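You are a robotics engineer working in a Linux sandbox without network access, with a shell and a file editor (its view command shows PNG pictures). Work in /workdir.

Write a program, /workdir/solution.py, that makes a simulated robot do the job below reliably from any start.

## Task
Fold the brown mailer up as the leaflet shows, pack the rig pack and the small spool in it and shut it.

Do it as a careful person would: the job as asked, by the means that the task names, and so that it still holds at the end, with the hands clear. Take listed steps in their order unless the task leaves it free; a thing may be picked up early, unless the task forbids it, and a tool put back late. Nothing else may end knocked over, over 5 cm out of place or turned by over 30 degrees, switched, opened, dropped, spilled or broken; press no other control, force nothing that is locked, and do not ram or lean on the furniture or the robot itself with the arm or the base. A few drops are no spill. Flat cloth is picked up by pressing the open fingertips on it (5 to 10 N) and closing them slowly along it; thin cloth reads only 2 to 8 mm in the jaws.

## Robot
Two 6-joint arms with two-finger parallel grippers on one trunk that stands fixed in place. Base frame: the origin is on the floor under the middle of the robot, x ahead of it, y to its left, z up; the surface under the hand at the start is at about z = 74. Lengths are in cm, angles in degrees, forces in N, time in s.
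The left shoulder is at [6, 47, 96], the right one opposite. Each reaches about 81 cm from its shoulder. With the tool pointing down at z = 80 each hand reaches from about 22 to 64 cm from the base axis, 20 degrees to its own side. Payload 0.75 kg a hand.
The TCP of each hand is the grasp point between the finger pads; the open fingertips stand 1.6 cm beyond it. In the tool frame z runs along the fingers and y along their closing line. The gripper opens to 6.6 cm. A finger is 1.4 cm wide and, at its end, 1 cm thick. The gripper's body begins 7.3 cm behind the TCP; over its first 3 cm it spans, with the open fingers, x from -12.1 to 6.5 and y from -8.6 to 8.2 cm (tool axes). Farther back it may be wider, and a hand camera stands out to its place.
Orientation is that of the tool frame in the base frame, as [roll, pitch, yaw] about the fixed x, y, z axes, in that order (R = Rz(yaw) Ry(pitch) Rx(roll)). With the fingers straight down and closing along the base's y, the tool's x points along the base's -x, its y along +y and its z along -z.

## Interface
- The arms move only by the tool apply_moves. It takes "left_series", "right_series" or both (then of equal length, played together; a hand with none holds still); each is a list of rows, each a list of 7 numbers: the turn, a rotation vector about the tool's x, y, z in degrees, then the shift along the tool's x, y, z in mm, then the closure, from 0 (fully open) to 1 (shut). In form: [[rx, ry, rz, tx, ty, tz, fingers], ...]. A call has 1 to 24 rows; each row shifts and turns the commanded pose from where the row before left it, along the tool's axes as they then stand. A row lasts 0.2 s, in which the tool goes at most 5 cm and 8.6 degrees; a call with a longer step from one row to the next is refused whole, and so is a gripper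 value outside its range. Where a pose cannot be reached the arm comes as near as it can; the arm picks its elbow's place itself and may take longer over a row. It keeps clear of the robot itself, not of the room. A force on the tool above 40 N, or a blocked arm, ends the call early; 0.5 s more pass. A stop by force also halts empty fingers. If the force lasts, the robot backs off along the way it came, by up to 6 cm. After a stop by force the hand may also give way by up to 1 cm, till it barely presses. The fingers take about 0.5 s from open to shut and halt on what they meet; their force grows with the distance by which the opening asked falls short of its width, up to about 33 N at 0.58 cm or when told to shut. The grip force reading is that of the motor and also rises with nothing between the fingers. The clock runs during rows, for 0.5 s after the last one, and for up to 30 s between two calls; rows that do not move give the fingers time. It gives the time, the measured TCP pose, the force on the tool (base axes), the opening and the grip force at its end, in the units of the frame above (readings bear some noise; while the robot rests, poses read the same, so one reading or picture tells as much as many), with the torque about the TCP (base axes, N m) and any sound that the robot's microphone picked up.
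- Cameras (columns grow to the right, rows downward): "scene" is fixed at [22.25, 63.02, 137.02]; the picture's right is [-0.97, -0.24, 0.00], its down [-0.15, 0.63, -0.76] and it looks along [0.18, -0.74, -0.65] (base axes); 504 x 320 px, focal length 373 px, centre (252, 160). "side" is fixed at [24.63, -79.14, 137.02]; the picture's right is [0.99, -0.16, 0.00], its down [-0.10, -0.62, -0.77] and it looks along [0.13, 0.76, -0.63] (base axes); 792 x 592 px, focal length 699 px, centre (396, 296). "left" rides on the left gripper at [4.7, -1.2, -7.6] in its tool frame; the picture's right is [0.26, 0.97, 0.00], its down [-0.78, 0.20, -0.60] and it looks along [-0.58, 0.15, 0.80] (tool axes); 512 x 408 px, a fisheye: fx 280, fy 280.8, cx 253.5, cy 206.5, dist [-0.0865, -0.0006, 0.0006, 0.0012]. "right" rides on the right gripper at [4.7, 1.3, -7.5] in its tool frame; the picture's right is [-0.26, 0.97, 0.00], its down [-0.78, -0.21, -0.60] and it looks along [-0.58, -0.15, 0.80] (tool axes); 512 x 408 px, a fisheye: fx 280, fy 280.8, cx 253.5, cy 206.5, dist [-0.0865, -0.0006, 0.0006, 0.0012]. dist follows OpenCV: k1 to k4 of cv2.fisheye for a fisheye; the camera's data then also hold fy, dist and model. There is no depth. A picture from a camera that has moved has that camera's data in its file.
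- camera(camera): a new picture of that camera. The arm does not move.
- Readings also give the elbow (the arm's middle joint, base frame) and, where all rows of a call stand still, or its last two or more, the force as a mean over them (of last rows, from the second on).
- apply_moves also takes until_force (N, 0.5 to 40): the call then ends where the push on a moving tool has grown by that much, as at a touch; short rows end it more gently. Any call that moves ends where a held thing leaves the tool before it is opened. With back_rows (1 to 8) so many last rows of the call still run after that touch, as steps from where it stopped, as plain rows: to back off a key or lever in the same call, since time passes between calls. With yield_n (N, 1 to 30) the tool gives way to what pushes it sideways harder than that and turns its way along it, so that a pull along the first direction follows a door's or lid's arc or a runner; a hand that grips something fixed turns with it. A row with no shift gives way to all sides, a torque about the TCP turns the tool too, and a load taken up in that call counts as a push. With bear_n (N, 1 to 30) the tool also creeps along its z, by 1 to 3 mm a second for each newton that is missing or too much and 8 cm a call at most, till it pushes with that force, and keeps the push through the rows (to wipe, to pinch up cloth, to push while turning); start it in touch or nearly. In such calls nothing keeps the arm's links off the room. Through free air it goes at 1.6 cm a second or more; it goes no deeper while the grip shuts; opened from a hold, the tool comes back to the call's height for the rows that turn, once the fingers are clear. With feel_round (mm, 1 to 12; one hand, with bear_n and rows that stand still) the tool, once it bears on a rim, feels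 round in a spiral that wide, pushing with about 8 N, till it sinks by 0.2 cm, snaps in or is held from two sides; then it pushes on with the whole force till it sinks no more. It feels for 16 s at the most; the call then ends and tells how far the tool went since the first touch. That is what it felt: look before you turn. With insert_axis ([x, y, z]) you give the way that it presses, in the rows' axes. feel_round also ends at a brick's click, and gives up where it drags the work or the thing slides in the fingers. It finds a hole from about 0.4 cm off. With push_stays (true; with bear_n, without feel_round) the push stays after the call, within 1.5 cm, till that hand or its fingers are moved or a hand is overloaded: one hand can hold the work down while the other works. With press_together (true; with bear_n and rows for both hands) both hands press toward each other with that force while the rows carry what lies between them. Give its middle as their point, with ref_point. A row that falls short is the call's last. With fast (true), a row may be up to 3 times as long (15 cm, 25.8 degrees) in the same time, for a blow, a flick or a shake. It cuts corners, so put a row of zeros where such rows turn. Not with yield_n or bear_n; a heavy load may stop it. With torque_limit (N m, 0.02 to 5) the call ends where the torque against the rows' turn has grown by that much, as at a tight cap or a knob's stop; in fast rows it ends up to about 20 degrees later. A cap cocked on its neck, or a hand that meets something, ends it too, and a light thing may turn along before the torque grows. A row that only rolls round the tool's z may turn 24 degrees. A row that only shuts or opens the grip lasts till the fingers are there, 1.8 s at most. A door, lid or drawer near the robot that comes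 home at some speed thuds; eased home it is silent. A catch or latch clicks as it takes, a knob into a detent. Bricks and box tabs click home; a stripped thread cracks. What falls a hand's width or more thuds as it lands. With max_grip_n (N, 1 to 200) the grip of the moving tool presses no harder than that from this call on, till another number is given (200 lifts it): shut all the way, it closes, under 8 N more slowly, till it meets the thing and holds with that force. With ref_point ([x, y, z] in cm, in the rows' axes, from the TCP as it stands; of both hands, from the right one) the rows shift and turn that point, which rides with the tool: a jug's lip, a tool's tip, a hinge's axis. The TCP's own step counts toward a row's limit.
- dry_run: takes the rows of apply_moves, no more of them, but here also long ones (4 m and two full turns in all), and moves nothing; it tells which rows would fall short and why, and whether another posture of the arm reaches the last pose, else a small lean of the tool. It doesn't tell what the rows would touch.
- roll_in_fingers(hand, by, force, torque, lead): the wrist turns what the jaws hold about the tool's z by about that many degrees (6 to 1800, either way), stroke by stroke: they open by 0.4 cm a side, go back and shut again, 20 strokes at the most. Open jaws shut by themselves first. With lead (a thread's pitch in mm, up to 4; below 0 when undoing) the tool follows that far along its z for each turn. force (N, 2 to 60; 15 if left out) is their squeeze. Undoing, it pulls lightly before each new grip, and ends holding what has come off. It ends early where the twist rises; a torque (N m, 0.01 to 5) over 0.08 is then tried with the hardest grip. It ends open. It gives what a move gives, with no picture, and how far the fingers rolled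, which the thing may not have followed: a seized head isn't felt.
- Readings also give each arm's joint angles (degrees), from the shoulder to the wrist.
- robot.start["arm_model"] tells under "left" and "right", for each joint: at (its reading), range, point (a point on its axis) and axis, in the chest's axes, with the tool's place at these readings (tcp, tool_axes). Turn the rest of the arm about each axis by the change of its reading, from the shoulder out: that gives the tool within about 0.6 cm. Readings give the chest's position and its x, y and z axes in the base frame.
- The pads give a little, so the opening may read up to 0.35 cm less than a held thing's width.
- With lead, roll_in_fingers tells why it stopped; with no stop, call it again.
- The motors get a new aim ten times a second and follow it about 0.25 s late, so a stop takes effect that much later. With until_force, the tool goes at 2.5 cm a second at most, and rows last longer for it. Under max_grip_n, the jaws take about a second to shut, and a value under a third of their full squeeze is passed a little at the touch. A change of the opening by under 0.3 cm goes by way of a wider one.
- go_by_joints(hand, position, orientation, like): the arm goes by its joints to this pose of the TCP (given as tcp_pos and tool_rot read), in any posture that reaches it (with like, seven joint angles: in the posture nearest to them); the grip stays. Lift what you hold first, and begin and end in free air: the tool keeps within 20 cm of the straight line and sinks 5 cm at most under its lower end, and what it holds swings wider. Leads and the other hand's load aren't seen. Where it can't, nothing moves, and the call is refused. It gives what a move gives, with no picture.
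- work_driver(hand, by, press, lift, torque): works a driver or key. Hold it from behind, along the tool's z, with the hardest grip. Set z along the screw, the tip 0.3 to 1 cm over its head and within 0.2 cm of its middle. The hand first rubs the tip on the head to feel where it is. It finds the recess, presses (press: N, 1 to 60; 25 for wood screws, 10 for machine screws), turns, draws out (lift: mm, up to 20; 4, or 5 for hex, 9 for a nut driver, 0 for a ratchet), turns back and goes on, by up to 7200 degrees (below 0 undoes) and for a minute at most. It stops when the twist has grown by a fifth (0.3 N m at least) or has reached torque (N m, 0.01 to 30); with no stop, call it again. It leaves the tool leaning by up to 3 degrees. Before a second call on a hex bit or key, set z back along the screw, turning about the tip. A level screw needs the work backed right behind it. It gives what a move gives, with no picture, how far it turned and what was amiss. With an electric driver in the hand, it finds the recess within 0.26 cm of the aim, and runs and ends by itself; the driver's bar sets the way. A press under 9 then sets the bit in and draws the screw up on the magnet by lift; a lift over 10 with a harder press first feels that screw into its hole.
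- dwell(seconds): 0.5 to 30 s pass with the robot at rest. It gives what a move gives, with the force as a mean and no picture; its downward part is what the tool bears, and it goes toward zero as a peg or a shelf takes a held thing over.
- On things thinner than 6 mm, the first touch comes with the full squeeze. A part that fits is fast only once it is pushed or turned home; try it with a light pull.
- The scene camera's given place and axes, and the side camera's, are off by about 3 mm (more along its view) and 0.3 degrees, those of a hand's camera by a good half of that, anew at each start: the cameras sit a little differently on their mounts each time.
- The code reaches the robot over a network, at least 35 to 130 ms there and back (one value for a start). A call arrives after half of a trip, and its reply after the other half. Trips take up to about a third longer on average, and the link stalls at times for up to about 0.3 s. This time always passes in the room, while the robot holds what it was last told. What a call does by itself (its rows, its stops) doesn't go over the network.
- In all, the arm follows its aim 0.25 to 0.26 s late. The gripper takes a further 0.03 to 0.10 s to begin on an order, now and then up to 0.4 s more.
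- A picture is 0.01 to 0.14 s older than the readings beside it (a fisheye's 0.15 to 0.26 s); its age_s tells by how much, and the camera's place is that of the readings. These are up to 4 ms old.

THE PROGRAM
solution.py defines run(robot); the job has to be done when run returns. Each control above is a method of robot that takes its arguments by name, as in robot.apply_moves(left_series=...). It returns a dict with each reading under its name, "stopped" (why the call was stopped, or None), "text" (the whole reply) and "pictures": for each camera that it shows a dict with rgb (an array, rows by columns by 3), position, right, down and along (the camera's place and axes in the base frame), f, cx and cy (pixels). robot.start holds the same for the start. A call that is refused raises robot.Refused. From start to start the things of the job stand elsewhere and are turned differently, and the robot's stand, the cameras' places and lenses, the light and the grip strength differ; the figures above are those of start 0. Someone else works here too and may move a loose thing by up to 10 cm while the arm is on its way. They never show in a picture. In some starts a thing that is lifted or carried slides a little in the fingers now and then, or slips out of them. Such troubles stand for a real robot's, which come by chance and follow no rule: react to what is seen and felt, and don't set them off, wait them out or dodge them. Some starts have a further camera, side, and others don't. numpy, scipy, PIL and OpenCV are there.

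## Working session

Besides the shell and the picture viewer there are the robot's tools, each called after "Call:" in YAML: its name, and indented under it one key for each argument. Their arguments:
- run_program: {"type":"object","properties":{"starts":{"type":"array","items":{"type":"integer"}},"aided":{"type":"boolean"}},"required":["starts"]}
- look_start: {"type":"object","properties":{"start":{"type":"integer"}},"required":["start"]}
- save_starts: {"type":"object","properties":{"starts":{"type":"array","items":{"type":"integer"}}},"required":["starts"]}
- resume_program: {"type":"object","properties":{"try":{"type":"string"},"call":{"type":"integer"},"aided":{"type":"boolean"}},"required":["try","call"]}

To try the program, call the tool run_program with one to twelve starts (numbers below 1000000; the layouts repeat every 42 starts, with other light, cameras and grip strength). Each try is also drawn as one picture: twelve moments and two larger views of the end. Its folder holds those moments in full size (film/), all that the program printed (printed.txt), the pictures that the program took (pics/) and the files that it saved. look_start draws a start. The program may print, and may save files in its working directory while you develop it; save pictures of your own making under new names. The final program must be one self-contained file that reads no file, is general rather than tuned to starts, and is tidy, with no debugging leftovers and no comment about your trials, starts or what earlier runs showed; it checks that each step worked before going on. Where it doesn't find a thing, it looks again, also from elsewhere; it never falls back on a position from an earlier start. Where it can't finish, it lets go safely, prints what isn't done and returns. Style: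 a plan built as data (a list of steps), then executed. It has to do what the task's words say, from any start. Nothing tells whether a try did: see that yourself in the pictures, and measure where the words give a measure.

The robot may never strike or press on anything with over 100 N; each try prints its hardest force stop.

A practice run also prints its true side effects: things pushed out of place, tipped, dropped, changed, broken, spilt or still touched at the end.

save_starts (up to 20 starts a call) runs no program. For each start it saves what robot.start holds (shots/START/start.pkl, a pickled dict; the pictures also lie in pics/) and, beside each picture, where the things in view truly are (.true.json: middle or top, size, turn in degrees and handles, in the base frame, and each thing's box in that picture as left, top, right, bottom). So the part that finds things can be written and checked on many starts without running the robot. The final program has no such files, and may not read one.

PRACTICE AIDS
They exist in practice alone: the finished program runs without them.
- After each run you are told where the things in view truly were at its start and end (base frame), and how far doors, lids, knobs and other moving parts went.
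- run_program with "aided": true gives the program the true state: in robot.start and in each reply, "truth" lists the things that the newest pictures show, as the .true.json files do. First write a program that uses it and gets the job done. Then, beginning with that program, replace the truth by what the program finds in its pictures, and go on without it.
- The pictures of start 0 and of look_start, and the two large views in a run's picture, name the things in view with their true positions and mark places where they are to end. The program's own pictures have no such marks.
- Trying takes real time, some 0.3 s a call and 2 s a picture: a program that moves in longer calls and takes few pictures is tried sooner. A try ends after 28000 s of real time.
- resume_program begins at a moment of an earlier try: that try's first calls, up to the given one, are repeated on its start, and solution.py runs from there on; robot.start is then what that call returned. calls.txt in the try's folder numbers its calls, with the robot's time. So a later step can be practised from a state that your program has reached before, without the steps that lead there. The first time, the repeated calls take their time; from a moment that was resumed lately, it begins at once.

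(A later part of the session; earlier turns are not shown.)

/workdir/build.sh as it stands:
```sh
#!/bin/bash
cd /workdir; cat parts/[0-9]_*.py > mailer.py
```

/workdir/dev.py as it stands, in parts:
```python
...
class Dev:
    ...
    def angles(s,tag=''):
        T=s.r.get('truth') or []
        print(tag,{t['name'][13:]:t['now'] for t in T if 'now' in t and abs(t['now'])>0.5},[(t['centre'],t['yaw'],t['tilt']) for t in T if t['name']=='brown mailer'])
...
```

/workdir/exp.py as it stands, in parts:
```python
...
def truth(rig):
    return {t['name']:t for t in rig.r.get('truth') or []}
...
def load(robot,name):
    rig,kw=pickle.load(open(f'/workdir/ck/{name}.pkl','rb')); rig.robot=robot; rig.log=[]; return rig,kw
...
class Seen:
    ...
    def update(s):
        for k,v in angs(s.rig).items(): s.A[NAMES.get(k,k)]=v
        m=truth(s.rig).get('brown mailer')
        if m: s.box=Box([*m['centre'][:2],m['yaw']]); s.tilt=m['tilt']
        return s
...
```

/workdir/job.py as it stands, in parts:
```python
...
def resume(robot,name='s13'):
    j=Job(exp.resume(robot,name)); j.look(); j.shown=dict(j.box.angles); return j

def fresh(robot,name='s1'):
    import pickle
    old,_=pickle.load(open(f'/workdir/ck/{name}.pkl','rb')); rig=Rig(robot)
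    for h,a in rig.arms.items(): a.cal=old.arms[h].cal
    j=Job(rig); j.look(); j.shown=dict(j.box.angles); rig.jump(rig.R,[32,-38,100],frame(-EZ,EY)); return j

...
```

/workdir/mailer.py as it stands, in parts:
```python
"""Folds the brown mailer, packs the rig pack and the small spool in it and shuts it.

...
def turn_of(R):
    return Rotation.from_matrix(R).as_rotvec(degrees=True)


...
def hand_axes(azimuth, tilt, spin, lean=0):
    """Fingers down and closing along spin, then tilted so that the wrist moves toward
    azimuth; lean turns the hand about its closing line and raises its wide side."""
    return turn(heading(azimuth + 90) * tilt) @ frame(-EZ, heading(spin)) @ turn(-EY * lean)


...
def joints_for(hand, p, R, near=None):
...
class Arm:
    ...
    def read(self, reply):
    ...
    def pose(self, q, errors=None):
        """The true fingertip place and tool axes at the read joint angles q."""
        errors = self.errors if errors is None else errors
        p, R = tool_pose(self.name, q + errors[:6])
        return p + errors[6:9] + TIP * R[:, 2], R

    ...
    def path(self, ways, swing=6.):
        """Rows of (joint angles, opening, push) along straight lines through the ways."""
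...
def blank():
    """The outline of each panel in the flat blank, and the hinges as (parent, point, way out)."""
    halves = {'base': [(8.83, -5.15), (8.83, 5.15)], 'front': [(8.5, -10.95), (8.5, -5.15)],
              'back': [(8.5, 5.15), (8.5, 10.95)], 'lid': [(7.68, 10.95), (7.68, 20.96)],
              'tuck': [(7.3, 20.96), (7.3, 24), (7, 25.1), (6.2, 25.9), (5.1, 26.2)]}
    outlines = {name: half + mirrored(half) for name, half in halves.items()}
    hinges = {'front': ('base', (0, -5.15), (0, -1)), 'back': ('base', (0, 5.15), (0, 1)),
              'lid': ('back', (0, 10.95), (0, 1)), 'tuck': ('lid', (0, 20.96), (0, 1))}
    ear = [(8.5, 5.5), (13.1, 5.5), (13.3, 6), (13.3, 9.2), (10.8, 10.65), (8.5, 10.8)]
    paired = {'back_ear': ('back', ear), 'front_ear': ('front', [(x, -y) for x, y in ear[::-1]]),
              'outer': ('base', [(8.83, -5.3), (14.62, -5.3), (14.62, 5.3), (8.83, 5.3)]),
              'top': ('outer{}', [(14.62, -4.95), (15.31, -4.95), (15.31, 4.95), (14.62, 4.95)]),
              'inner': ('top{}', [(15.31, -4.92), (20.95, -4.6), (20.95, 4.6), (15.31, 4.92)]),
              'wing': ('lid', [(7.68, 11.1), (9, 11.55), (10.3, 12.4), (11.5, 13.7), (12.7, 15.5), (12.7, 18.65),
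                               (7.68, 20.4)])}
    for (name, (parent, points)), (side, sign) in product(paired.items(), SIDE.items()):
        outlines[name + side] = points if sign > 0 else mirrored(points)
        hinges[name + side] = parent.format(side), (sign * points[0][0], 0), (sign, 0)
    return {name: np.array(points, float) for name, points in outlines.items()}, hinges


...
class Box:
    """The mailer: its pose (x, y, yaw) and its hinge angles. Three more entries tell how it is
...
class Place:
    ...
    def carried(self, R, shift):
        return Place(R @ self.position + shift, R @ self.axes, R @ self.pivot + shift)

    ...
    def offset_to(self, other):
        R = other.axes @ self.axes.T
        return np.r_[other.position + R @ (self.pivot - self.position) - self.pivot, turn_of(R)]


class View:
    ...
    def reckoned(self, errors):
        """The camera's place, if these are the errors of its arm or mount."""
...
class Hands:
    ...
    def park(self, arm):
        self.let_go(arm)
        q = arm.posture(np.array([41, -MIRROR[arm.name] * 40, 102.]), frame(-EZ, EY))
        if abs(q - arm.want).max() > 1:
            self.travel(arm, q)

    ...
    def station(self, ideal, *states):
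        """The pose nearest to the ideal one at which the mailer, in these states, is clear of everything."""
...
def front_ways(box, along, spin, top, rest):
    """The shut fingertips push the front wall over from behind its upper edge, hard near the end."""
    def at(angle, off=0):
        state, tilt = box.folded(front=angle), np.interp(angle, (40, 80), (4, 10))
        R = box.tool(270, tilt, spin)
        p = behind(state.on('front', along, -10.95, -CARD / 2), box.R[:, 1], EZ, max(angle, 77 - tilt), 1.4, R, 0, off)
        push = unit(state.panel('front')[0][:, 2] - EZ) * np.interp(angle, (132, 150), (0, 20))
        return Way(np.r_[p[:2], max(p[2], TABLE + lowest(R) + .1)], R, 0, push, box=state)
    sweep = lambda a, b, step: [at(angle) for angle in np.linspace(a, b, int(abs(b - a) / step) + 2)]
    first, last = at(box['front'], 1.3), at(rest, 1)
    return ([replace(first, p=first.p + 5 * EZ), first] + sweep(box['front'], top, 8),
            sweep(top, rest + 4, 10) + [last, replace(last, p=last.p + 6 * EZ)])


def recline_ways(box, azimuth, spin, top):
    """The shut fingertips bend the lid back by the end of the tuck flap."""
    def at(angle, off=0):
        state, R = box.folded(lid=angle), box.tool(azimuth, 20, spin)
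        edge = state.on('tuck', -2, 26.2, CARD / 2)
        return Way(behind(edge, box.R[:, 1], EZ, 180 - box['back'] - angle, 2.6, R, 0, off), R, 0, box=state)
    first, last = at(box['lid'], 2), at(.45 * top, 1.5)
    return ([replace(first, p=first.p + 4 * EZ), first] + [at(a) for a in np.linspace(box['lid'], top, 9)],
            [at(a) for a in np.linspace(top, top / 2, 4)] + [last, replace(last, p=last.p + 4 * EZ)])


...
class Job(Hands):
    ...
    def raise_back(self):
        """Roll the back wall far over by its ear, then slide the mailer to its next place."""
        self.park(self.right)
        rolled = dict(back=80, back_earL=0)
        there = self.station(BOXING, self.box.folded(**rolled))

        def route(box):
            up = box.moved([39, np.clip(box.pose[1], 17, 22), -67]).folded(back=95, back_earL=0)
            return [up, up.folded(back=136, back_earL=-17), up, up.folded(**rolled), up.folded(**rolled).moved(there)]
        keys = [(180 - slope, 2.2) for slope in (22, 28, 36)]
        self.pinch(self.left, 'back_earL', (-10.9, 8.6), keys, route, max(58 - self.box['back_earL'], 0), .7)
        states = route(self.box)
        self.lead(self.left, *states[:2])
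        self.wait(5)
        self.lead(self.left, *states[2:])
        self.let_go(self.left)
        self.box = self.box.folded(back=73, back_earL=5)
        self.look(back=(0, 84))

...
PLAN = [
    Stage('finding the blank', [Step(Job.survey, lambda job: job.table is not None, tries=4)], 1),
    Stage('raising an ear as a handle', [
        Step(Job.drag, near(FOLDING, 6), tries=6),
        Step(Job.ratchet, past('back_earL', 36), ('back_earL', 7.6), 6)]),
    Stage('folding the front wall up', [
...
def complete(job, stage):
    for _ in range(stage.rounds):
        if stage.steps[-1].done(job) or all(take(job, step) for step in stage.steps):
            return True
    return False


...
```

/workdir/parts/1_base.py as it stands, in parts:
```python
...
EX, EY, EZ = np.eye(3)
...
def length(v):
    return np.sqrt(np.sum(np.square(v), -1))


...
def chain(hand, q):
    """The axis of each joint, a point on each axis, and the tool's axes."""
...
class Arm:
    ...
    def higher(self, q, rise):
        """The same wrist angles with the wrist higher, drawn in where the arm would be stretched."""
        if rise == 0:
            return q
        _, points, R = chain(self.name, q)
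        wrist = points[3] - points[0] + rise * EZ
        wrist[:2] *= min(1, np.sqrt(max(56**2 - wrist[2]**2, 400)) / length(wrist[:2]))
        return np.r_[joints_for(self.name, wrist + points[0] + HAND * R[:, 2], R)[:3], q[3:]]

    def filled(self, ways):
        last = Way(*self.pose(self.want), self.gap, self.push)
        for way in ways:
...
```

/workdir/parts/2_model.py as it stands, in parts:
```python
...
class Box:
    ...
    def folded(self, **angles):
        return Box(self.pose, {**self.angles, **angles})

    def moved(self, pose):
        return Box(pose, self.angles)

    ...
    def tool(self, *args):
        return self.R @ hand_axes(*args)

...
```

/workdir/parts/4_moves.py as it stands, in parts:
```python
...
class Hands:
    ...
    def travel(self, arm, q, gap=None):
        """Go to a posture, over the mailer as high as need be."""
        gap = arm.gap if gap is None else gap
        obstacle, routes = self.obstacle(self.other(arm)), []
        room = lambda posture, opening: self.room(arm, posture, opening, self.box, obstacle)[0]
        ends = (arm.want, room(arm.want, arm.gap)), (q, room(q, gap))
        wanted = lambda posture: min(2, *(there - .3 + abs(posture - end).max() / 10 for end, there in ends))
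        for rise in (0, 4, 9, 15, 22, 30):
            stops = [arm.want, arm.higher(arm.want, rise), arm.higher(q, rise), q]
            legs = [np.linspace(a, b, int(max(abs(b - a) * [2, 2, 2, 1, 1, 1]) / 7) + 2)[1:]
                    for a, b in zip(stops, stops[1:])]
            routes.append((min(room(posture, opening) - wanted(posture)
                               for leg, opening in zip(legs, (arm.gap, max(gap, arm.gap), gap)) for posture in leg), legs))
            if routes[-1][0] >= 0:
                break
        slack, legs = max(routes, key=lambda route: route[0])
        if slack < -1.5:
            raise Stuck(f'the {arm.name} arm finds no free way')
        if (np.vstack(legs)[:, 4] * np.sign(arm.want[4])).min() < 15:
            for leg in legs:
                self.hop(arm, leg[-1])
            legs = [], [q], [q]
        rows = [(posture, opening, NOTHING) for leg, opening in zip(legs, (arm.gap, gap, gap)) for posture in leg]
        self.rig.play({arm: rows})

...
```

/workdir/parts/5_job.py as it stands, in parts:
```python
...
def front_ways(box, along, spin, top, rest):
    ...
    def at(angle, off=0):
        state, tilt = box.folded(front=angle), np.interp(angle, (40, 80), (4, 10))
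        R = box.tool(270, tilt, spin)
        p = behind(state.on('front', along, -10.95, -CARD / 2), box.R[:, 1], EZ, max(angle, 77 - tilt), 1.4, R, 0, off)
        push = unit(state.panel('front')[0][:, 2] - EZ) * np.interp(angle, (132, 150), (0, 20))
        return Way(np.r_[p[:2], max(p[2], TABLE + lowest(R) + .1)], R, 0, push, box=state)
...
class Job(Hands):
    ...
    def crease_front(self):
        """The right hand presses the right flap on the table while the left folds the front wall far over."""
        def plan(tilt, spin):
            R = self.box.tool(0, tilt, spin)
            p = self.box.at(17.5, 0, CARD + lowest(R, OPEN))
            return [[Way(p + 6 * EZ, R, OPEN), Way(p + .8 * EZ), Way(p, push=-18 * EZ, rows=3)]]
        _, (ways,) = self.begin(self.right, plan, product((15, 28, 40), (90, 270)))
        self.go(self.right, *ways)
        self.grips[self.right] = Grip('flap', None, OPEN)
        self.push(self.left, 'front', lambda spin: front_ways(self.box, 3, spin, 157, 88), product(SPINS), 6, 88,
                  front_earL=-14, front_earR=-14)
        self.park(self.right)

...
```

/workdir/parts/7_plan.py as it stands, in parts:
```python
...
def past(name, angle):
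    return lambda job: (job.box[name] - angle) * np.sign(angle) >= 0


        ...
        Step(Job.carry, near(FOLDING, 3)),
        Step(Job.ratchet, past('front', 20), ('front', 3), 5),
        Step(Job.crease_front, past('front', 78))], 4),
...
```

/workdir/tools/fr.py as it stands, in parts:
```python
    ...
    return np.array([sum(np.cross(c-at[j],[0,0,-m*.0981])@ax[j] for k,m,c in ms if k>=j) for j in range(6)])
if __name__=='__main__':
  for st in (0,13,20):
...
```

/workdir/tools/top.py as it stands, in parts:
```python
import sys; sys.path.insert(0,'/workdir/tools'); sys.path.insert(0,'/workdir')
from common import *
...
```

```bash
cd /workdir; mkdir -p old2; mv core.py dev.py exp.py fake.py geo.py job.py old2/ 2>/dev/null; cat > harness.py <<'EOF'
"development only: runs mailer.py with logging, checkpoints and (optionally) the truth in place of vision"
import sys,os,time,pickle,copy,traceback
sys.path.insert(0,'/workdir')
import mailer
from mailer import *
np.set_printoptions(precision=1,suppress=True,linewidth=200)
NAMES={'front wall':'front','back wall':'back','lid':'lid','tuck flap':'tuck'}
for w,s in(('left','L'),('right','R')):
    NAMES.update({f'{w} front ear':'front_ear'+s,f'{w} back ear':'back_ear'+s,f'{w} lid wing':'wing'+s,f'{w} outer wall':'outer'+s,f'{w} wall top':'top'+s,f'{w} inner wall':'inner'+s})
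short=lambda n:n.replace('front_ear','fe').replace('back_ear','be').replace('outer','o').replace('inner','i').replace('top','t').replace('wing','w')
def log(*a):
    with open('log.txt','a') as f: print(*a,file=f)
class Proxy:
    def __init__(s,robot,calls=0):
        s.robot,s.start,s.Refused,s.calls,s.truth,s.time,s.pics=robot,robot.start,robot.Refused,calls,{},0,[]; s.note(robot.start); s.wait=0; s.peak=0
    def note(s,r):
        for t in r.get('truth') or []: s.truth[t['name']]=dict(t,call=s.calls)
        s.time=r.get('time',s.time)
    def __getattr__(s,name):
        def call(**kw):
            t=time.time(); s.calls+=1
            try: r=getattr(s.robot,name)(**kw)
            except s.Refused as e: log('    refused',name,str(e)[:110]); raise
            s.wait+=time.time()-t; s.note(r)
            if name=='camera': s.pics.append((s.calls,kw['camera']))
            if r.get('stopped'): log('    stop',s.calls,str(r['stopped'])[:110])
            for m in re.findall('heard[^\n]*',r['text']): log('    ',s.calls,m[:40])
            return r
        return call
class DevJob(Job):
    use_truth=True; shown={}; key=''
    def true_box(s,base,since):
        T={k:t for k,t in s.rig.robot.truth.items() if t['call']>=since}
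        if 'brown mailer' not in T: return None,{}
        m=T['brown mailer']; A={NAMES[k[13:]]:t['now'] for k,t in T.items() if 'now' in t and k[13:] in NAMES}
        s.tilt=m['tilt']
        return Box([*m['centre'][:2],m['yaw']],{**base.angles,**{k:v for k,v in A.items() if abs(v)>1.5 or base[k]}}),A
    def choose(s,arm,*a,**k):
        r=super().choose(arm,*a,**k); log('   ',arm.name[0],str(r[2]).replace('np.float64',''),'%.1f'%r[0],r[1][4:]); return r
    def observe(s,states,doubt):
        rb=s.rig.robot; since=rb.calls+1; rb.pics=[]; t0=time.process_time()
        state=dict(states=[(b.pose,b.angles) for b in states],doubt=doubt,arms=copy.deepcopy(s.rig.arms),grips=[g.name for g in s.grips.values()],step=s.key,
                   cameras={n:(c.errors.copy(),c.table,c.table_share) for n,c in s.eyes.cameras.items()})
        try: seen=super().observe(states,doubt); err=None
        except Stuck as e: seen,err=None,e
        true,A=s.true_box(states[0],since)
        pickle.dump(dict(state,pics=rb.pics,true=true and (true.pose,true.angles),known=A),open('look_%03d.pkl'%since,'wb'))
        ref=true or seen
        if ref:
            new={k:v for k,v in ref.angles.items() if abs(v-s.shown.get(k,0))>2.5}; s.shown={**s.shown,**new}
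            off='' if not true else 'LOST' if seen is None else str(seen.pose-true.pose)+' '+' '.join(f'{short(k)}{seen[k]-v:+.0f}' for k,v in A.items() if abs(seen[k]-v)>4)
            log('    @%d'%since,ref.pose,' '.join(f'{short(k)}={v:.0f}' for k,v in new.items()),('TILT %d'%s.tilt if true and s.tilt else ''),'|',off,s.eyes.note if hasattr(s.eyes,'note') else '')
        if s.use_truth and true: return true
        if err: raise err
        return seen
    def save(s,name):
        rb=s.rig.robot; s.rig.robot=None; shots=s.eyes.shots; s.eyes.shots=[]; grips=s.grips; s.grips={}
        try:
            if not grips: pickle.dump(s,open(name,'wb'))
        finally: s.rig.robot=rb; s.eyes.shots=shots; s.grips=grips
def wrap_steps():
    for i,stage in enumerate(PLAN):
        for step in stage.steps:
            def act(job,*args,inner=step.act,i=i):
                rb=job.rig.robot; job.key=inner.__name__+''.join(' '+str(a) for a in args[:1]); job.stage=i
                log(f'{job.key} #{job.attempt} call {rb.calls} t={rb.time:.0f} real={time.time()-T0:.0f}/{rb.wait:.0f}'); job.save('ck_%03d.pkl'%rb.calls)
                try: inner(job,*args)
                except Stuck as e: log('    STUCK',e); raise
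            step.act=act
T0=time.time()
def go(robot,truth=True,stop=99,resume=None,first=None):
    wrap_steps()
    if resume:
        job=pickle.load(open(resume,'rb')); job.rig.robot=Proxy(robot,int(resume[-7:-4])); first=job.stage if first is None else first
    else: job=DevJob(Proxy(robot)); first=0
    job.use_truth=truth; rb=job.rig.robot
    try:
        for i,stage in list(enumerate(PLAN))[first:stop]:
            if not complete(job,stage): log('FAILED',stage.name); print('FAILED',stage.name); break
        else: log('ALL DONE')
        job.stage=i+1; job.save('ck_%03d.pkl'%rb.calls); log(f'end call {rb.calls} t={rb.time:.0f} real={time.time()-T0:.0f}/{rb.wait:.0f}')
        if stop==99:
            for arm in(job.left,job.right): job.park(arm)
    except Exception: log(traceback.format_exc()); print('CRASH')
    return job
EOF
cat > fake.py <<'EOF'
"kinematic stand-in: runs the plan with ideal outcomes, to check reach and room"
import sys,pickle,time; sys.path[:0]=['/workdir','/workdir/tools']
import harness; from harness import *
from common import load
OUT=[]
class Rb:
    class Refused(Exception): pass
class FakeRig(Rig):
    rows_n=0
    def play(s,paths,squeeze=200,**kw):
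        for a,p in paths.items():
            a.want,a.gap,a.push=p[-1]; a.q=a.want.copy(); a.width=max(.3,a.gap+(1.1 if squeeze<20 else 0)); s.rows_n+=len(p)
    def jump(s,a,q): a.want=q; a.q=q.copy()
    def wait(s,t): pass
mailer.Rig=FakeRig
class FakeJob(Job):
    def observe(s,states,doubt): return states[0]
    def choose(s,arm,*a,**k):
        r=super().choose(arm,*a,**k); OUT.append((s.key,r[0],r[1][4:],r[2],s.box.pose)); return r
    def find_item(s,item,close=False): return s.items[item.name]
class Open:
    def room(s,p): return np.maximum(p[:,0]-18.5,p[:,2]-84).min()
    room_to_lie=lambda s,r:9
def make(start,table=None):
    d,T=load(start); rb=Rb(); rb.start=d; j=FakeJob(rb); m=T['brown mailer']; j.box=Box([*m['centre'][:2],m['yaw']]); j.table=table or Open(); j.key=''
    j.items={n:np.array([*T[n]['centre'][:2],T[n]['yaw']]) for n in('rig pack','small spool')}
    j.park(j.right); return j
def dry(j,first=1,last=99):
    for stage in PLAN[first:last]:
        for step in stage.steps:
            j.key=step.act.__name__+''.join(' '+str(a) for a in step.args[:1])
            for j.attempt in range(step.tries):
                if step.done(j): break
                try: step.act(j,*step.args)
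                except Stuck as e: return f'{j.key}: {e} at {j.box.pose}'
            if not step.done(j): return f'{j.key} not done'
if __name__=='__main__':
    j=make(int(sys.argv[1])); t=time.time(); print(dry(j),time.time()-t,j.rig.rows_n)
    for o in OUT: print(o[0],'%.1f'%o[1],o[2],str(o[3]).replace('np.float64',''),o[4])
EOF
OMP_NUM_THREADS=1 python3 fake.py 13 2>&1 | tail -50
```

```text
crease_front: the left arm has no room for the things around at [ 36.  19. -82.] 1.0176491737365723 254
drag 1.5 joints (3, 180) [ 37.4  14.4 -76. ]
ratchet back_earL 1.5 joints (180, 0) [ 36.  19. -82.]
ratchet back_earL 1.5 joints (180, 0) [ 36.  19. -82.]
ratchet back_earL 1.5 joints (180, 0) [ 36.  19. -82.]
ratchet back_earL 1.5 joints (180, 0) [ 36.  19. -82.]
ratchet front 1.5 joints (0, 0) [ 36.  19. -82.]
ratchet front 1.5 joints (0, 0) [ 36.  19. -82.]
crease_front 1.4 joints (15, 270) [ 36.  19. -82.]
crease_front -0.6 things around (0,) [ 36.  19. -82.]
```

```bash
cd /workdir; cat > /tmp/d1.py <<'EOF'
import sys; sys.path.insert(0,'/workdir')
from fake import *
j=make(13); print(dry(j))
for f in (20,28,40):
  j.box=j.box.folded(front=f)
  print(f,[ (s,)+tuple((round(float(r[0]),1),r[1][4:9]) for r in [Job.choose(j,j.left,lambda spin: front_ways(j.box,3,spin,157,88),[(s,)],['front'])]) for s in SPINS])
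EOF
OMP_NUM_THREADS=1 python3 /tmp/d1.py
```

```text
crease_front: the left arm has no room for the things around at [ 36.  19. -82.]
20 [(0, (-0.6, 'thing')), (30, (-0.8, 'thing')), (60, (-1.0, 'thing')), (90, (-0.9, 'thing')), (120, (-1.5, 'other')), (150, (-1.4, 'other')), (180, (-1.3, 'thing')), (210, (-1.4, 'other')), (240, (-1.1, 'other')), (270, (-1.0, 'thing')), (300, (-1.0, 'thing')), (330, (-0.6, 'thing'))]
28 [(0, (-0.5, 'other')), (30, (-0.4, 'other')), (60, (-0.4, 'other')), (90, (-0.2, 'thing')), (120, (-1.5, 'other')), (150, (-1.4, 'other')), (180, (-0.6, 'other')), (210, (-1.4, 'other')), (240, (-1.1, 'other')), (270, (-0.7, 'other')), (300, (-0.6, 'other')), (330, (0.1, 'thing'))]
40 [(0, (-0.5, 'other')), (30, (-0.4, 'other')), (60, (-0.4, 'other')), (90, (0.8, 'thing')), (120, (-1.5, 'other')), (150, (-1.4, 'other')), (180, (-0.6, 'other')), (210, (-1.4, 'other')), (240, (-1.1, 'other')), (270, (-0.7, 'other')), (300, (-0.6, 'other')), (330, (0.5, 'other'))]
```

```bash
cd /workdir; python3 - <<'EOF'
p='parts/5_job.py'; s=open(p).read()
s=s.replace("product((15, 28, 40), (90, 270))","[(15, 90), (25, 90), (5, 90), (50, 270)]")
s=s.replace("max(angle, 77 - tilt), 1.4, R, 0, off)","max(angle, 77 - tilt), depth, R, 0, off)")
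s=s.replace("state, tilt = box.folded(front=angle), np.interp(angle, (40, 80), (4, 10))\n        R = box.tool(270, tilt, spin)\n","state, tilt = box.folded(front=angle), np.interp(angle, (40, 80), (4, 10))\n        R, depth = box.tool(270, tilt, spin), np.interp(angle, (25, 45), (1, 1.4))\n")
open(p,'w').write(s)
p='parts/7_plan.py'; s=open(p).read()
s=s.replace("past('front', 20)","past('front', 26)")
open(p,'w').write(s)
EOF
./build.sh; OMP_NUM_THREADS=1 python3 fake.py 13 2>&1 | tail -32
```

```text
Traceback (most recent call last):
  File "/workdir/fake.py", line 38, in <module>
    j=make(int(sys.argv[1])); t=time.time(); print(dry(j),time.time()-t,j.rig.rows_n)
                                                   ~~~^^^
  File "/workdir/fake.py", line 34, in dry
    try: step.act(j,*step.args)
         ~~~~~~~~^^^^^^^^^^^^^^
  File "/workdir/mailer.py", line 1425, in hold_back
    self.pinch(self.right, 'back', (7.2, 8.6), keys, lambda box: [box.folded(back=90)], slack=1.5,
    ~~~~~~~~~~^^^^^^^^^^^^^^^^^^^^^^^^^^^^^^^^^^^^^^^^^^^^^^^^^^^^^^^^^^^^^^^^^^^^^^^^^^^^^^^^^^^^
  File "/workdir/mailer.py", line 1355, in pinch
    (azimuth, _, sign), (fork, shut, lead) = self.begin(
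                                             ~~~~~~~~~~^
  File "/workdir/mailer.py", line 1018, in begin
    before, key = self.box, self.approach(arm, plan, keys, but, enough)
                            ~~~~~~~~~~~~~^^^^^^^^^^^^^^^^^^^^^^^^^^^^^^
  File "/workdir/mailer.py", line 1010, in approach
    self.travel(arm, q, way.gap)
    ~~~~~~~~~~~^^^^^^^^^^^^^^^^^
  File "/workdir/mailer.py", line 1032, in travel
    stops = [arm.want, arm.higher(arm.want, rise), arm.higher(q, rise), q]
                       ~~~~~~~~~~^^^^^^^^^^^^^^^^
  File "/workdir/mailer.py", line 187, in higher
    return np.r_[joints_for(self.name, wrist + points[0] + HAND * R[:, 2], R)[:3], q[3:]]
                 ~~~~~~~~~~~~~~~~~~~~~~~~~~~~~~~~~~~~~~~~~~~~~~~~~~~~~~~~~~~~^^^^
TypeError: 'NoneType' object is not subscriptable
```

```bash
cd /workdir; python3 - <<'EOF'
p='parts/1_base.py'; s=open(p).read()
s=s.replace('''        if rise == 0:
            return q
        _, points, R = chain(self.name, q)
        wrist = points[3] - points[0] + rise * EZ
        wrist[:2] *= min(1, np.sqrt(max(56**2 - wrist[2]**2, 400)) / length(wrist[:2]))
''','''        _, points, R = chain(self.name, q)
        wrist = points[3] - points[0]
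        if rise == 0 or wrist[2] > 34:
            return q
        wrist[2] = min(wrist[2] + rise, 34)
        wrist[:2] *= min(1, np.sqrt(57**2 - wrist[2]**2) / length(wrist[:2]))
''')
open(p,'w').write(s)
p='parts/4_moves.py'; s=open(p).read()
s=s.replace('''            routes.append(''','''            routes.append(''')
open(p,'w').write(s)
EOF
./build.sh; OMP_NUM_THREADS=1 python3 fake.py 13 2>&1 | tail -32
```

```text
None 19.290266752243042 1248
drag 1.5 joints (3, 180) [ 37.4  14.4 -76. ]
ratchet back_earL 1.5 joints (180, 0) [ 36.  19. -82.]
ratchet back_earL 1.5 joints (180, 0) [ 36.  19. -82.]
ratchet back_earL 1.5 joints (180, 0) [ 36.  19. -82.]
ratchet back_earL 1.5 joints (180, 0) [ 36.  19. -82.]
ratchet front 1.5 joints (0, 0) [ 36.  19. -82.]
ratchet front 1.5 joints (0, 0) [ 36.  19. -82.]
ratchet front 1.5 joints (0, 0) [ 36.  19. -82.]
crease_front 1.4 joints (15, 90) [ 36.  19. -82.]
crease_front 0.6 things around (0,) [ 36.  19. -82.]
raise_back -0.1 table (144, 2.2, 1) [ 36.  19. -82.]
hold_back 1.4 joints (30, (6.928203230275509), 1) [  35.   17. -106.]
recline 1.5 joints (235, 210) [  35.   17. -106.]
fold_ear back_earL 1.4 joints ((35, 25), 330) [  35.   17. -106.]
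fold_ear front_earL 1.5 joints ((0, 15), 300) [  35.   17. -106.]
close_side L 1.4 joints (-0.4, 180, 8) [  35.   17. -106.]
seat L 1.5 joints (-0.4, 180, 8) [  35.   17. -106.]
tip_up 1.3 mailer (-1, 180, 14) [  35.   17. -106.]
fold_ear back_earR 1.3 joints ((70, 25), 240) [ 32.  13. -90.]
fold_ear front_earR 1.4 joints ((0, 35), 0) [ 32.  13. -90.]
close_side R 1.4 mailer (-0.4, 180, 14) [ 32.  13. -90.]
seat R 1.5 joints (-0.4, 180, 14) [ 31.  11. -90.]
hold_lid 1.4 joints (22, (7.657596673010842), -1) [ 31.  11. -90.]
fold_wing L 1.4 joints (0, 50, 270) [ 31.  11. -90.]
fold_tuck 1.5 joints ((180, 55), 270) [ 31.  11. -90.]
hold_tuck 1.4 joints (115, (3.5308093406799737), 1) [ 31.  11. -90.]
fold_wing R 1.5 joints (0, 65, 90) [ 31.  11. -90.]
tuck_in 1.2 mailer (15, 270) [ 31.  11. -90.]
tuck_in 1.4 joints (3, 90) [ 31.  11. -90.]
press_lid 1.5 joints (90,) [ 31.  11. -90.]
```

```bash
cd /workdir; cat >> harness.py <<'EOF'
def survey_report(job):
    m=job.rig.robot.truth.get('brown mailer')
    if m: log('    blank off',job.box.pose-[*m['centre'][:2],m['yaw']])
    for n,c in job.eyes.cameras.items():
        res=[v.reckoned(c.errors).offset_to(seen.carried(job.box.R,job.box.origin)) for v,seen,_ in job.eyes.shots if v.camera is c]
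        log('   ',n,len(res),c.errors,'rms',np.sqrt(np.mean(np.square(res),0)).round(2).tolist() if res else '')
    t=job.table; img=np.dstack([t.to_leaflet==0,t.to_edge>0,t.to_board==0]).astype(np.uint8)*200
    for pose,col in((job.box.pose,(255,255,255)),(job.station(FOLDING,job.box),(0,0,0))):
        for p in job.box.moved(pose).rim(): i,k=np.rint((p[:2]-t.CORNER)/t.CELL).astype(int); img[np.clip(i,0,159),np.clip(k,0,219)]=col
    cv2.imwrite('table.png',img[::-1,::-1])
_survey=Job.survey
def survey(job): _survey(job); survey_report(job)
PLAN[0].steps[0].act=survey
EOF
cat > solution.py <<'EOF'
import sys; sys.path.insert(0,'/workdir')
from harness import *
def run(robot):
    j=go(robot,stop=1); a=j.left
    if j.box.pose[1]<10: return
    for spin in(90,0,270):
        for name,p0,d in(('down',[19,10,88],[0,0,-.5]),('back',[32,10,75],[-.7,0,0])):
            R=hand_axes(0,0,spin); q=joints_for('left',np.array(p0,float)+1.6*EZ,R)
            p,Q=a.aim; rows=[[*turn_of(Q.T@R),*(Q.T@(np.array(p0)+1.6*EZ-p)*10),0]]+[[0,0,0,*(R.T@d*10),0]]*23
            log(spin,name,robot.dry_run(left_series=[[float(v) for v in r] for r in rows])['text'][:260].replace('\n',' '))
EOF
```

```text
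(no output)
```

Call:
run_program:
  starts: [13,2,16]
  aided: true

```text
start 13: the program ran to its end; ended at 66 s after 36 calls; force stops 0; side effects: none; picture: runs/073_start13/film.png
truly, at the start (base frame, cm): brown mailer middle [37.4, 14.4, 74.1], turned -76.0 degrees; rig pack middle [43.8, -16.5, 75.7], turned -98.0 degrees; brown mailer inside top [37.7, 14.5, 74.3], turned -76.0 degrees; small spool middle [34.6, -15.1, 75.7], turned -98.0 degrees; order board middle [39.3, -15.8, 74.4], turned -98.0 degrees; brown mailer right inner wall middle [41.8, -3.2, 74.1], turned to -0.0 degrees (shut 90.0, open 0.0); brown mailer right wall top middle [41.0, -0.2, 74.1], turned to -0.0 degrees (shut 90.0, open 0.0); brown mailer right front ear middle [32.3, 2.0, 74.1], turned to -0.0 degrees (shut 90.0, open 0.0); brown mailer right outer wall middle [40.2, 3.0, 74.1], turned to -0.0 degrees (shut 90.0, open 0.0); brown mailer right back ear middle [47.7, 5.9, 74.1], turned to 0.0 degrees (shut 90.0, open 0.0); brown mailer front wall middle [29.6, 12.4, 74.1], turned to 0.0 degrees (shut 90.0, open 0.0); brown mailer left front ear middle [27.1, 22.8, 74.1], turned to -0.0 degrees (shut 90.0, open 0.0); brown mailer left outer wall middle [34.5, 25.8, 74.1], turned to -0.0 degrees (shut 90.0, open 0.0); brown mailer back wall middle [45.2, 16.3, 74.1], turned to -0.0 degrees (shut 90.0, open 0.0); yellow beaded hook middle [27.7, -35.8, 75.6], turned -82.0 degrees; brown mailer left wall top middle [33.7, 28.9, 74.1], turned to -0.0 degrees (shut 90.0, open 0.0)
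truly, at the end (base frame, cm): brown mailer middle [37.4, 14.4, 74.1], turned -76.0 degrees; rig pack middle [43.8, -16.5, 75.7], turned -98.0 degrees; brown mailer inside top [37.7, 14.5, 74.3], turned -76.0 degrees; small spool middle [34.6, -15.1, 75.7], turned -98.0 degrees; brown mailer right front ear middle [32.3, 2.0, 74.1], turned to -0.0 degrees (shut 90.0, open 0.0); red beaded hook middle [45.9, -36.2, 75.6], turned -76.0 degrees; blue beaded hook middle [36.2, -37.6, 75.6], turned -96.0 degrees; brown mailer right outer wall middle [40.2, 3.0, 74.1], turned to -0.0 degrees (shut 90.0, open 0.0); brown mailer front wall middle [29.6, 12.4, 74.1], turned to 0.0 degrees (shut 90.0, open 0.0); brown mailer right wall top middle [41.0, -0.2, 74.1], turned to -0.0 degrees (shut 90.0, open 0.0); red rig braid middle [45.8, -46.9, 75.0]; blue rig braid middle [37.0, -47.8, 75.0]; rig parts board middle [37.0, -47.5, 74.7], turned -90.0 degrees; brown mailer right inner wall middle [41.8, -3.2, 74.1], turned to -0.0 degrees (shut 90.0, open 0.0); brown mailer right back ear middle [47.7, 5.9, 74.1], turned to 0.0 degrees (shut 90.0, open 0.0); brown mailer back wall middle [45.2, 16.3, 74.1], turned to -0.0 degrees (shut 90.0, open 0.0)
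truly, parts that move: brown mailer right inner wall turns from 90 (shut) to 0 (open) degrees: -0 at the start, -0 to -0 on the way, -0 at the end; brown mailer right wall top turns from 90 (shut) to 0 (open) degrees: -0 at the start, -0 to -0 on the way, -0 at the end; brown mailer right front ear turns from 90 (shut) to 0 (open) degrees: -0 at the start, -0 to -0 on the way, -0 at the end; brown mailer right outer wall turns from 90 (shut) to 0 (open) degrees: -0 at the start, -0 to -0 on the way, -0 at the end; brown mailer right back ear turns from 90 (shut) to 0 (open) degrees: 0 at the start, 0 to 0 on the way, 0 at the end; brown mailer front wall turns from 90 (shut) to 0 (open) degrees: 0 at the start, 0 to 0 on the way, 0 at the end; brown mailer left front ear turns from 90 (shut) to 0 (open) degrees: -0 at the start, -0 to -0 on the way, -0 at the end; brown mailer left outer wall turns from 90 (shut) to 0 (open) degrees: -0 at the start, -0 to -0 on the way, -0 at the end

start 2: the program ran to its end; ended at 69 s after 30 calls; force stops 0; side effects: none; picture: runs/073_start2/film.png
truly, at the start (base frame, cm): brown mailer middle [32.1, 1.8, 74.1], turned -85.0 degrees; rig pack middle [48.4, -17.0, 75.7], turned -14.0 degrees; brown mailer inside top [32.5, 1.8, 74.3], turned -85.0 degrees; small spool middle [46.1, -26.0, 75.7], turned -14.0 degrees; brown mailer left outer wall middle [31.1, 13.5, 74.1], turned to -0.0 degrees (shut 90.0, open 0.0); brown mailer left back ear middle [39.1, 13.2, 74.1], turned to 0.0 degrees (shut 90.0, open 0.0); brown mailer left wall top middle [30.8, 16.7, 74.1], turned to -0.0 degrees (shut 90.0, open 0.0); brown mailer back wall middle [40.2, 2.5, 74.1], turned to -0.0 degrees (shut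 90.0, open 0.0); brown mailer left front ear middle [23.3, 11.8, 74.1], turned to -0.0 degrees (shut 90.0, open 0.0); brown mailer left inner wall middle [30.6, 19.8, 74.1], turned to -0.0 degrees (shut 90.0, open 0.0); brown mailer front wall middle [24.1, 1.1, 74.1], turned to 0.0 degrees (shut 90.0, open 0.0); brown mailer left lid wing middle [47.2, 12.9, 74.1], turned to 0.0 degrees (shut 90.0, open 0.0); brown mailer lid middle [48.0, 3.1, 74.1], turned to -0.0 degrees (shut 90.0, open 0.0); brown mailer right back ear middle [40.9, -8.2, 74.1], turned to 0.0 degrees (shut 90.0, open 0.0); brown mailer right outer wall middle [33.1, -9.9, 74.1], turned to -0.0 degrees (shut 90.0, open 0.0); brown mailer right front ear middle [25.2, -9.6, 74.1], turned to -0.0 degrees (shut 90.0, open 0.0)
truly, at the end (base frame, cm): brown mailer middle [32.1, 1.8, 74.1], turned -85.0 degrees; rig pack middle [48.4, -17.0, 75.7], turned -14.0 degrees; brown mailer inside top [32.5, 1.8, 74.3], turned -85.0 degrees; small spool middle [46.1, -26.0, 75.7], turned -14.0 degrees; brown mailer left back ear middle [39.1, 13.2, 74.1], turned to 0.0 degrees (shut 90.0, open 0.0); brown mailer left outer wall middle [31.1, 13.5, 74.1], turned to -0.0 degrees (shut 90.0, open 0.0); brown mailer back wall middle [40.2, 2.5, 74.1], turned to -0.0 degrees (shut 90.0, open 0.0); brown mailer left wall top middle [30.8, 16.7, 74.1], turned to -0.0 degrees (shut 90.0, open 0.0); red beaded hook middle [45.9, -46.2, 75.6], turned -76.0 degrees; blue beaded hook middle [36.2, -47.6, 75.6], turned -96.0 degrees; brown mailer left front ear middle [23.3, 11.8, 74.1], turned to -0.0 degrees (shut 90.0, open 0.0); brown mailer left inner wall middle [30.6, 19.8, 74.1], turned to -0.0 degrees (shut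 90.0, open 0.0); brown mailer front wall middle [24.1, 1.1, 74.1], turned to 0.0 degrees (shut 90.0, open 0.0); brown mailer left lid wing middle [47.2, 12.9, 74.1], turned to 0.0 degrees (shut 90.0, open 0.0); brown mailer lid middle [48.0, 3.1, 74.1], turned to -0.0 degrees (shut 90.0, open 0.0); yellow beaded hook middle [27.7, -45.8, 75.6], turned -82.0 degrees
truly, parts that move: brown mailer left outer wall turns from 90 (shut) to 0 (open) degrees: -0 at the start, -0 to -0 on the way, -0 at the end; brown mailer left back ear turns from 90 (shut) to 0 (open) degrees: 0 at the start, 0 to 0 on the way, 0 at the end; brown mailer left wall top turns from 90 (shut) to 0 (open) degrees: -0 at the start, -0 to -0 on the way, -0 at the end; brown mailer back wall turns from 90 (shut) to 0 (open) degrees: -0 at the start, -0 to -0 on the way, -0 at the end; brown mailer left front ear turns from 90 (shut) to 0 (open) degrees: -0 at the start, -0 to -0 on the way, -0 at the end; brown mailer left inner wall turns from 90 (shut) to 0 (open) degrees: -0 at the start, -0 to -0 on the way, -0 at the end; brown mailer front wall turns from 90 (shut) to 0 (open) degrees: 0 at the start, 0 to 0 on the way, 0 at the end; brown mailer left lid wing turns from 90 (shut) to 0 (open) degrees: 0 at the start, 0 to 0 on the way, 0 at the end

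start 16: the program ran to its end; ended at 60 s after 36 calls; force stops 0; side effects: none; picture: runs/073_start16/film.png
truly, at the start (base frame, cm): brown mailer middle [36.7, 28.5, 74.1], turned -79.0 degrees; rig pack middle [59.1, -5.6, 75.7], turned -150.0 degrees; brown mailer inside top [37.1, 28.6, 74.3], turned -79.0 degrees; small spool middle [54.4, 2.5, 75.7], turned -150.0 degrees; brown mailer left outer wall middle [34.4, 40.0, 74.1], turned to -0.0 degrees (shut 90.0, open 0.0); brown mailer left wall top middle [33.8, 43.2, 74.1], turned to -0.0 degrees (shut 90.0, open 0.0); brown mailer left back ear middle [42.3, 40.6, 74.1], turned to 0.0 degrees (shut 90.0, open 0.0); brown mailer left inner wall middle [33.1, 46.3, 74.1], turned to -0.0 degrees (shut 90.0, open 0.0); brown mailer left front ear middle [26.8, 37.5, 74.1], turned to -0.0 degrees (shut 90.0, open 0.0); brown mailer back wall middle [44.6, 30.1, 74.1], turned to -0.0 degrees (shut 90.0, open 0.0); brown mailer front wall middle [28.8, 26.9, 74.1], turned to 0.0 degrees (shut 90.0, open 0.0); brown mailer left lid wing middle [50.4, 41.2, 74.1], turned to 0.0 degrees (shut 90.0, open 0.0); brown mailer lid middle [52.3, 31.6, 74.1], turned to -0.0 degrees (shut 90.0, open 0.0); brown mailer right back ear middle [46.5, 19.5, 74.1], turned to 0.0 degrees (shut 90.0, open 0.0); brown mailer right outer wall middle [39.0, 17.0, 74.1], turned to -0.0 degrees (shut 90.0, open 0.0); brown mailer right front ear middle [31.0, 16.4, 74.1], turned to -0.0 degrees (shut 90.0, open 0.0)
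truly, at the end (base frame, cm): brown mailer middle [36.7, 28.5, 74.1], turned -79.0 degrees; rig pack middle [59.1, -5.6, 75.7], turned -150.0 degrees; brown mailer inside top [37.1, 28.6, 74.3], turned -79.0 degrees; small spool middle [54.4, 2.5, 75.7], turned -150.0 degrees; brown mailer right inner wall middle [40.2, 10.7, 74.1], turned to -0.0 degrees (shut 90.0, open 0.0); brown mailer right wall top middle [39.6, 13.8, 74.1], turned to -0.0 degrees (shut 90.0, open 0.0); blue rig braid middle [42.0, -37.8, 75.0]; blue lead weight middle [42.0, -47.2, 75.7], turned -80.0 degrees; yellow lead weight middle [34.6, -44.7, 75.7], turned -104.0 degrees; brown mailer right front ear middle [31.0, 16.4, 74.1], turned to -0.0 degrees (shut 90.0, open 0.0); rig parts board middle [42.0, -37.5, 74.7], turned -90.0 degrees; brown mailer right outer wall middle [39.0, 17.0, 74.1], turned to -0.0 degrees (shut 90.0, open 0.0); yellow rig braid middle [34.0, -36.3, 75.0]; blue beaded hook middle [41.2, -27.6, 75.6], turned -96.0 degrees; red lead weight middle [51.0, -45.7, 75.7], turned -95.0 degrees; red rig braid middle [50.8, -36.9, 75.0]
truly, parts that move: brown mailer left outer wall turns from 90 (shut) to 0 (open) degrees: -0 at the start, -0 to -0 on the way, -0 at the end; brown mailer left wall top turns from 90 (shut) to 0 (open) degrees: -0 at the start, -0 to -0 on the way, -0 at the end; brown mailer left back ear turns from 90 (shut) to 0 (open) degrees: 0 at the start, 0 to 0 on the way, 0 at the end; brown mailer left inner wall turns from 90 (shut) to 0 (open) degrees: -0 at the start, -0 to -0 on the way, -0 at the end; brown mailer left front ear turns from 90 (shut) to 0 (open) degrees: -0 at the start, -0 to -0 on the way, -0 at the end; brown mailer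 back wall turns from 90 (shut) to 0 (open) degrees: -0 at the start, -0 to -0 on the way, -0 at the end; brown mailer front wall turns from 90 (shut) to 0 (open) degrees: 0 at the start, 0 to 0 on the way, 0 at the end; brown mailer left lid wing turns from 90 (shut) to 0 (open) degrees: 0 at the start, 0 to 0 on the way, 0 at the end
```

```bash
cd /workdir; for d in $(ls -d runs/* | tail -3); do echo $d; cut -c1-250 $d/log.txt | head -22; done
```

```text
runs/073_start13
survey #0 call 0 t=0 real=0/0
    blank off [0.1 0.3 0.3]
    scene 1 [ 0.1  0.2  0.   0.  -0.  -0.1] rms [0.01, 0.02, 0.03, 0.05, 0.05, 0.04]
    right 7 [-0.5  0.2 -0.2  1.   0.5 -7.9  0.2 -0.   0.   0.   0.1 -0.1] rms [0.03, 0.03, 0.03, 0.13, 0.12, 0.05]
    left 7 [ 1.   0.1 -0.1 -5.1 -1.9 -2.9 -0.8 -0.3 -0.1  0.1  0.1  0. ] rms [0.09, 0.07, 0.05, 0.24, 0.13, 0.11]
    side 1 [ 0.  -0.1  0.1  0.2 -0.2  0. ] rms [0.01, 0.01, 0.01, 0.09, 0.0, 0.04]
ALL DONE
end call 30 t=64 real=72/59
90 down left hand would fall short: row 24 (row 24: the arm would meet the robot's body; short by 0.6 cm and 0.0 degrees; no clear posture reaches the last pose from here; it does with the tool turned by [0.0, 15.0, 0.0] degrees about the base axes)
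90 back left hand would fall short: row 19, 20, 21, 22, 23, 24 (row 19: the arm would meet the robot's body; short by 0.7 cm and 0.0 degrees; no clear posture reaches the last pose from here)
0 down left hand would fall short: row 12, 13, 14, 15, 16, 17, 18, 19, 20, 21, 22, 23, 24 (row 12: the arm would meet the robot's body; short by 0.5 cm and 0.0 degrees; no clear posture reaches the last pose from here)
0 back left hand would fall short: row 14, 15, 16, 17, 18, 19, 20, 21, 22, 23, 24 (row 14: the arm would meet the robot's body; short by 0.5 cm and 0.0 degrees; no clear posture reaches the last pose from here)
270 down left hand would fall short: row 1, 2, 3, 4, 5, 6, 7, 8, 9, 10, 11, 12, 13, 14, 15, 16, 17, 18, 19, 20, 21, 22, 23, 24 (row 1: joint 6 at its end (1 is at the shoulder); short by 7.7 cm and 67.0 degrees; no clear posture reaches the last pose
270 back left hand would fall short: row 1, 2, 3, 4, 5, 6, 7, 8, 9, 10, 11, 12, 13, 14, 15, 16, 17, 18, 19, 20, 21, 22, 23, 24 (row 1: joint 6 at its end (1 is at the shoulder); short by 8.3 cm and 56.0 degrees; no clear posture reaches the last pose
runs/073_start16
survey #0 call 0 t=0 real=0/0
    blank off [-0.   0.1  0.3]
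    scene 1 [ 0.  -0.1  0.1  0.1 -0.1  0. ] rms [0.0, 0.04, 0.03, 0.08, 0.02, 0.04]
    right 7 [-0.2 -0.4 -0.1  2.3 -2.3  2.8 -0.3 -0.5 -0.1 -0.1 -0.1 -0.1] rms [0.04, 0.08, 0.07, 0.15, 0.12, 0.09]
    left 7 [ 0.7 -0.4  0.3 -2.7  0.1  0.4  0.2 -0.   0.1 -0.1 -0.  -0.1] rms [0.03, 0.03, 0.03, 0.17, 0.17, 0.19]
    side 1 [-0.   0.2  0.1  0.1 -0.1  0.1] rms [0.02, 0.03, 0.11, 0.1, 0.02, 0.01]
ALL DONE
end call 30 t=58 real=72/60
90 down left hand would fall short: row 24 (row 24: the arm would meet the robot's body; short by 0.8 cm and 0.0 degrees; no clear posture reaches the last pose from here; it does with the tool turned by [0.0, 15.0, 0.0] degrees about the base axes)
90 back left hand would fall short: row 19, 20, 21, 22, 23, 24 (row 19: the arm would meet the robot's body; short by 0.8 cm and 0.0 degrees; no clear posture reaches the last pose from here)
0 down left hand would fall short: row 11, 12, 13, 14, 15, 16, 17, 18, 19, 20, 21, 22, 23, 24 (row 11: the arm would meet the robot's body; short by 0.3 cm and 0.0 degrees; no clear posture reaches the last pose from here)
0 back left hand would fall short: row 14, 15, 16, 17, 18, 19, 20, 21, 22, 23, 24 (row 14: the arm would meet the robot's body; short by 0.9 cm and 0.0 degrees; no clear posture reaches the last pose from here)
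270 down left hand would fall short: row 1, 2, 3, 4, 5, 6, 7, 8, 9, 10, 11, 12, 13, 14, 15, 16, 17, 18, 19, 20, 21, 22, 23, 24 (row 1: joint 6 at its end (1 is at the shoulder); short by 7.6 cm and 68.0 degrees; no clear posture reaches the last pose
270 back left hand would fall short: row 1, 2, 3, 4, 5, 6, 7, 8, 9, 10, 11, 12, 13, 14, 15, 16, 17, 18, 19, 20, 21, 22, 23, 24 (row 1: joint 6 at its end (1 is at the shoulder); short by 8.4 cm and 58.0 degrees; no clear posture reaches the last pose
runs/073_start2
survey #0 call 0 t=0 real=0/0
    blank off [ 0.2 -0.2 -0. ]
    scene 1 [-0.1  0.5  0.1  0.1 -0.  -0.2] rms [0.0, 0.01, 0.01, 0.09, 0.02, 0.02]
    right 7 [-0.3  0.  -0.2  0.7  1.6  1.7  0.4 -0.5  0.   0.2 -0.  -0.1] rms [0.05, 0.05, 0.04, 0.17, 0.11, 0.1]
    left 7 [ 0.2 -0.1 -0.2 -1.2  0.1 -0.9 -0.2 -0.2 -0.2 -0.2  0.1  0. ] rms [0.02, 0.04, 0.03, 0.07, 0.1, 0.1]
    side 1 [-0.  -0.3 -0.   0.1  0.1  0.1] rms [0.0, 0.01, 0.0, 0.07, 0.01, 0.02]
ALL DONE
end call 30 t=68 real=77/64
```

```bash
cd /workdir; python3 - <<'EOF'
import cv2,numpy as np
I=[cv2.resize(cv2.imread(f'runs/073_start{s}/table.png'),None,fx=1.6,fy=1.6,interpolation=0) for s in (13,2,16)]
cv2.imwrite('view/t.png',np.hstack(I))
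EOF
```

```text
(no output)
```

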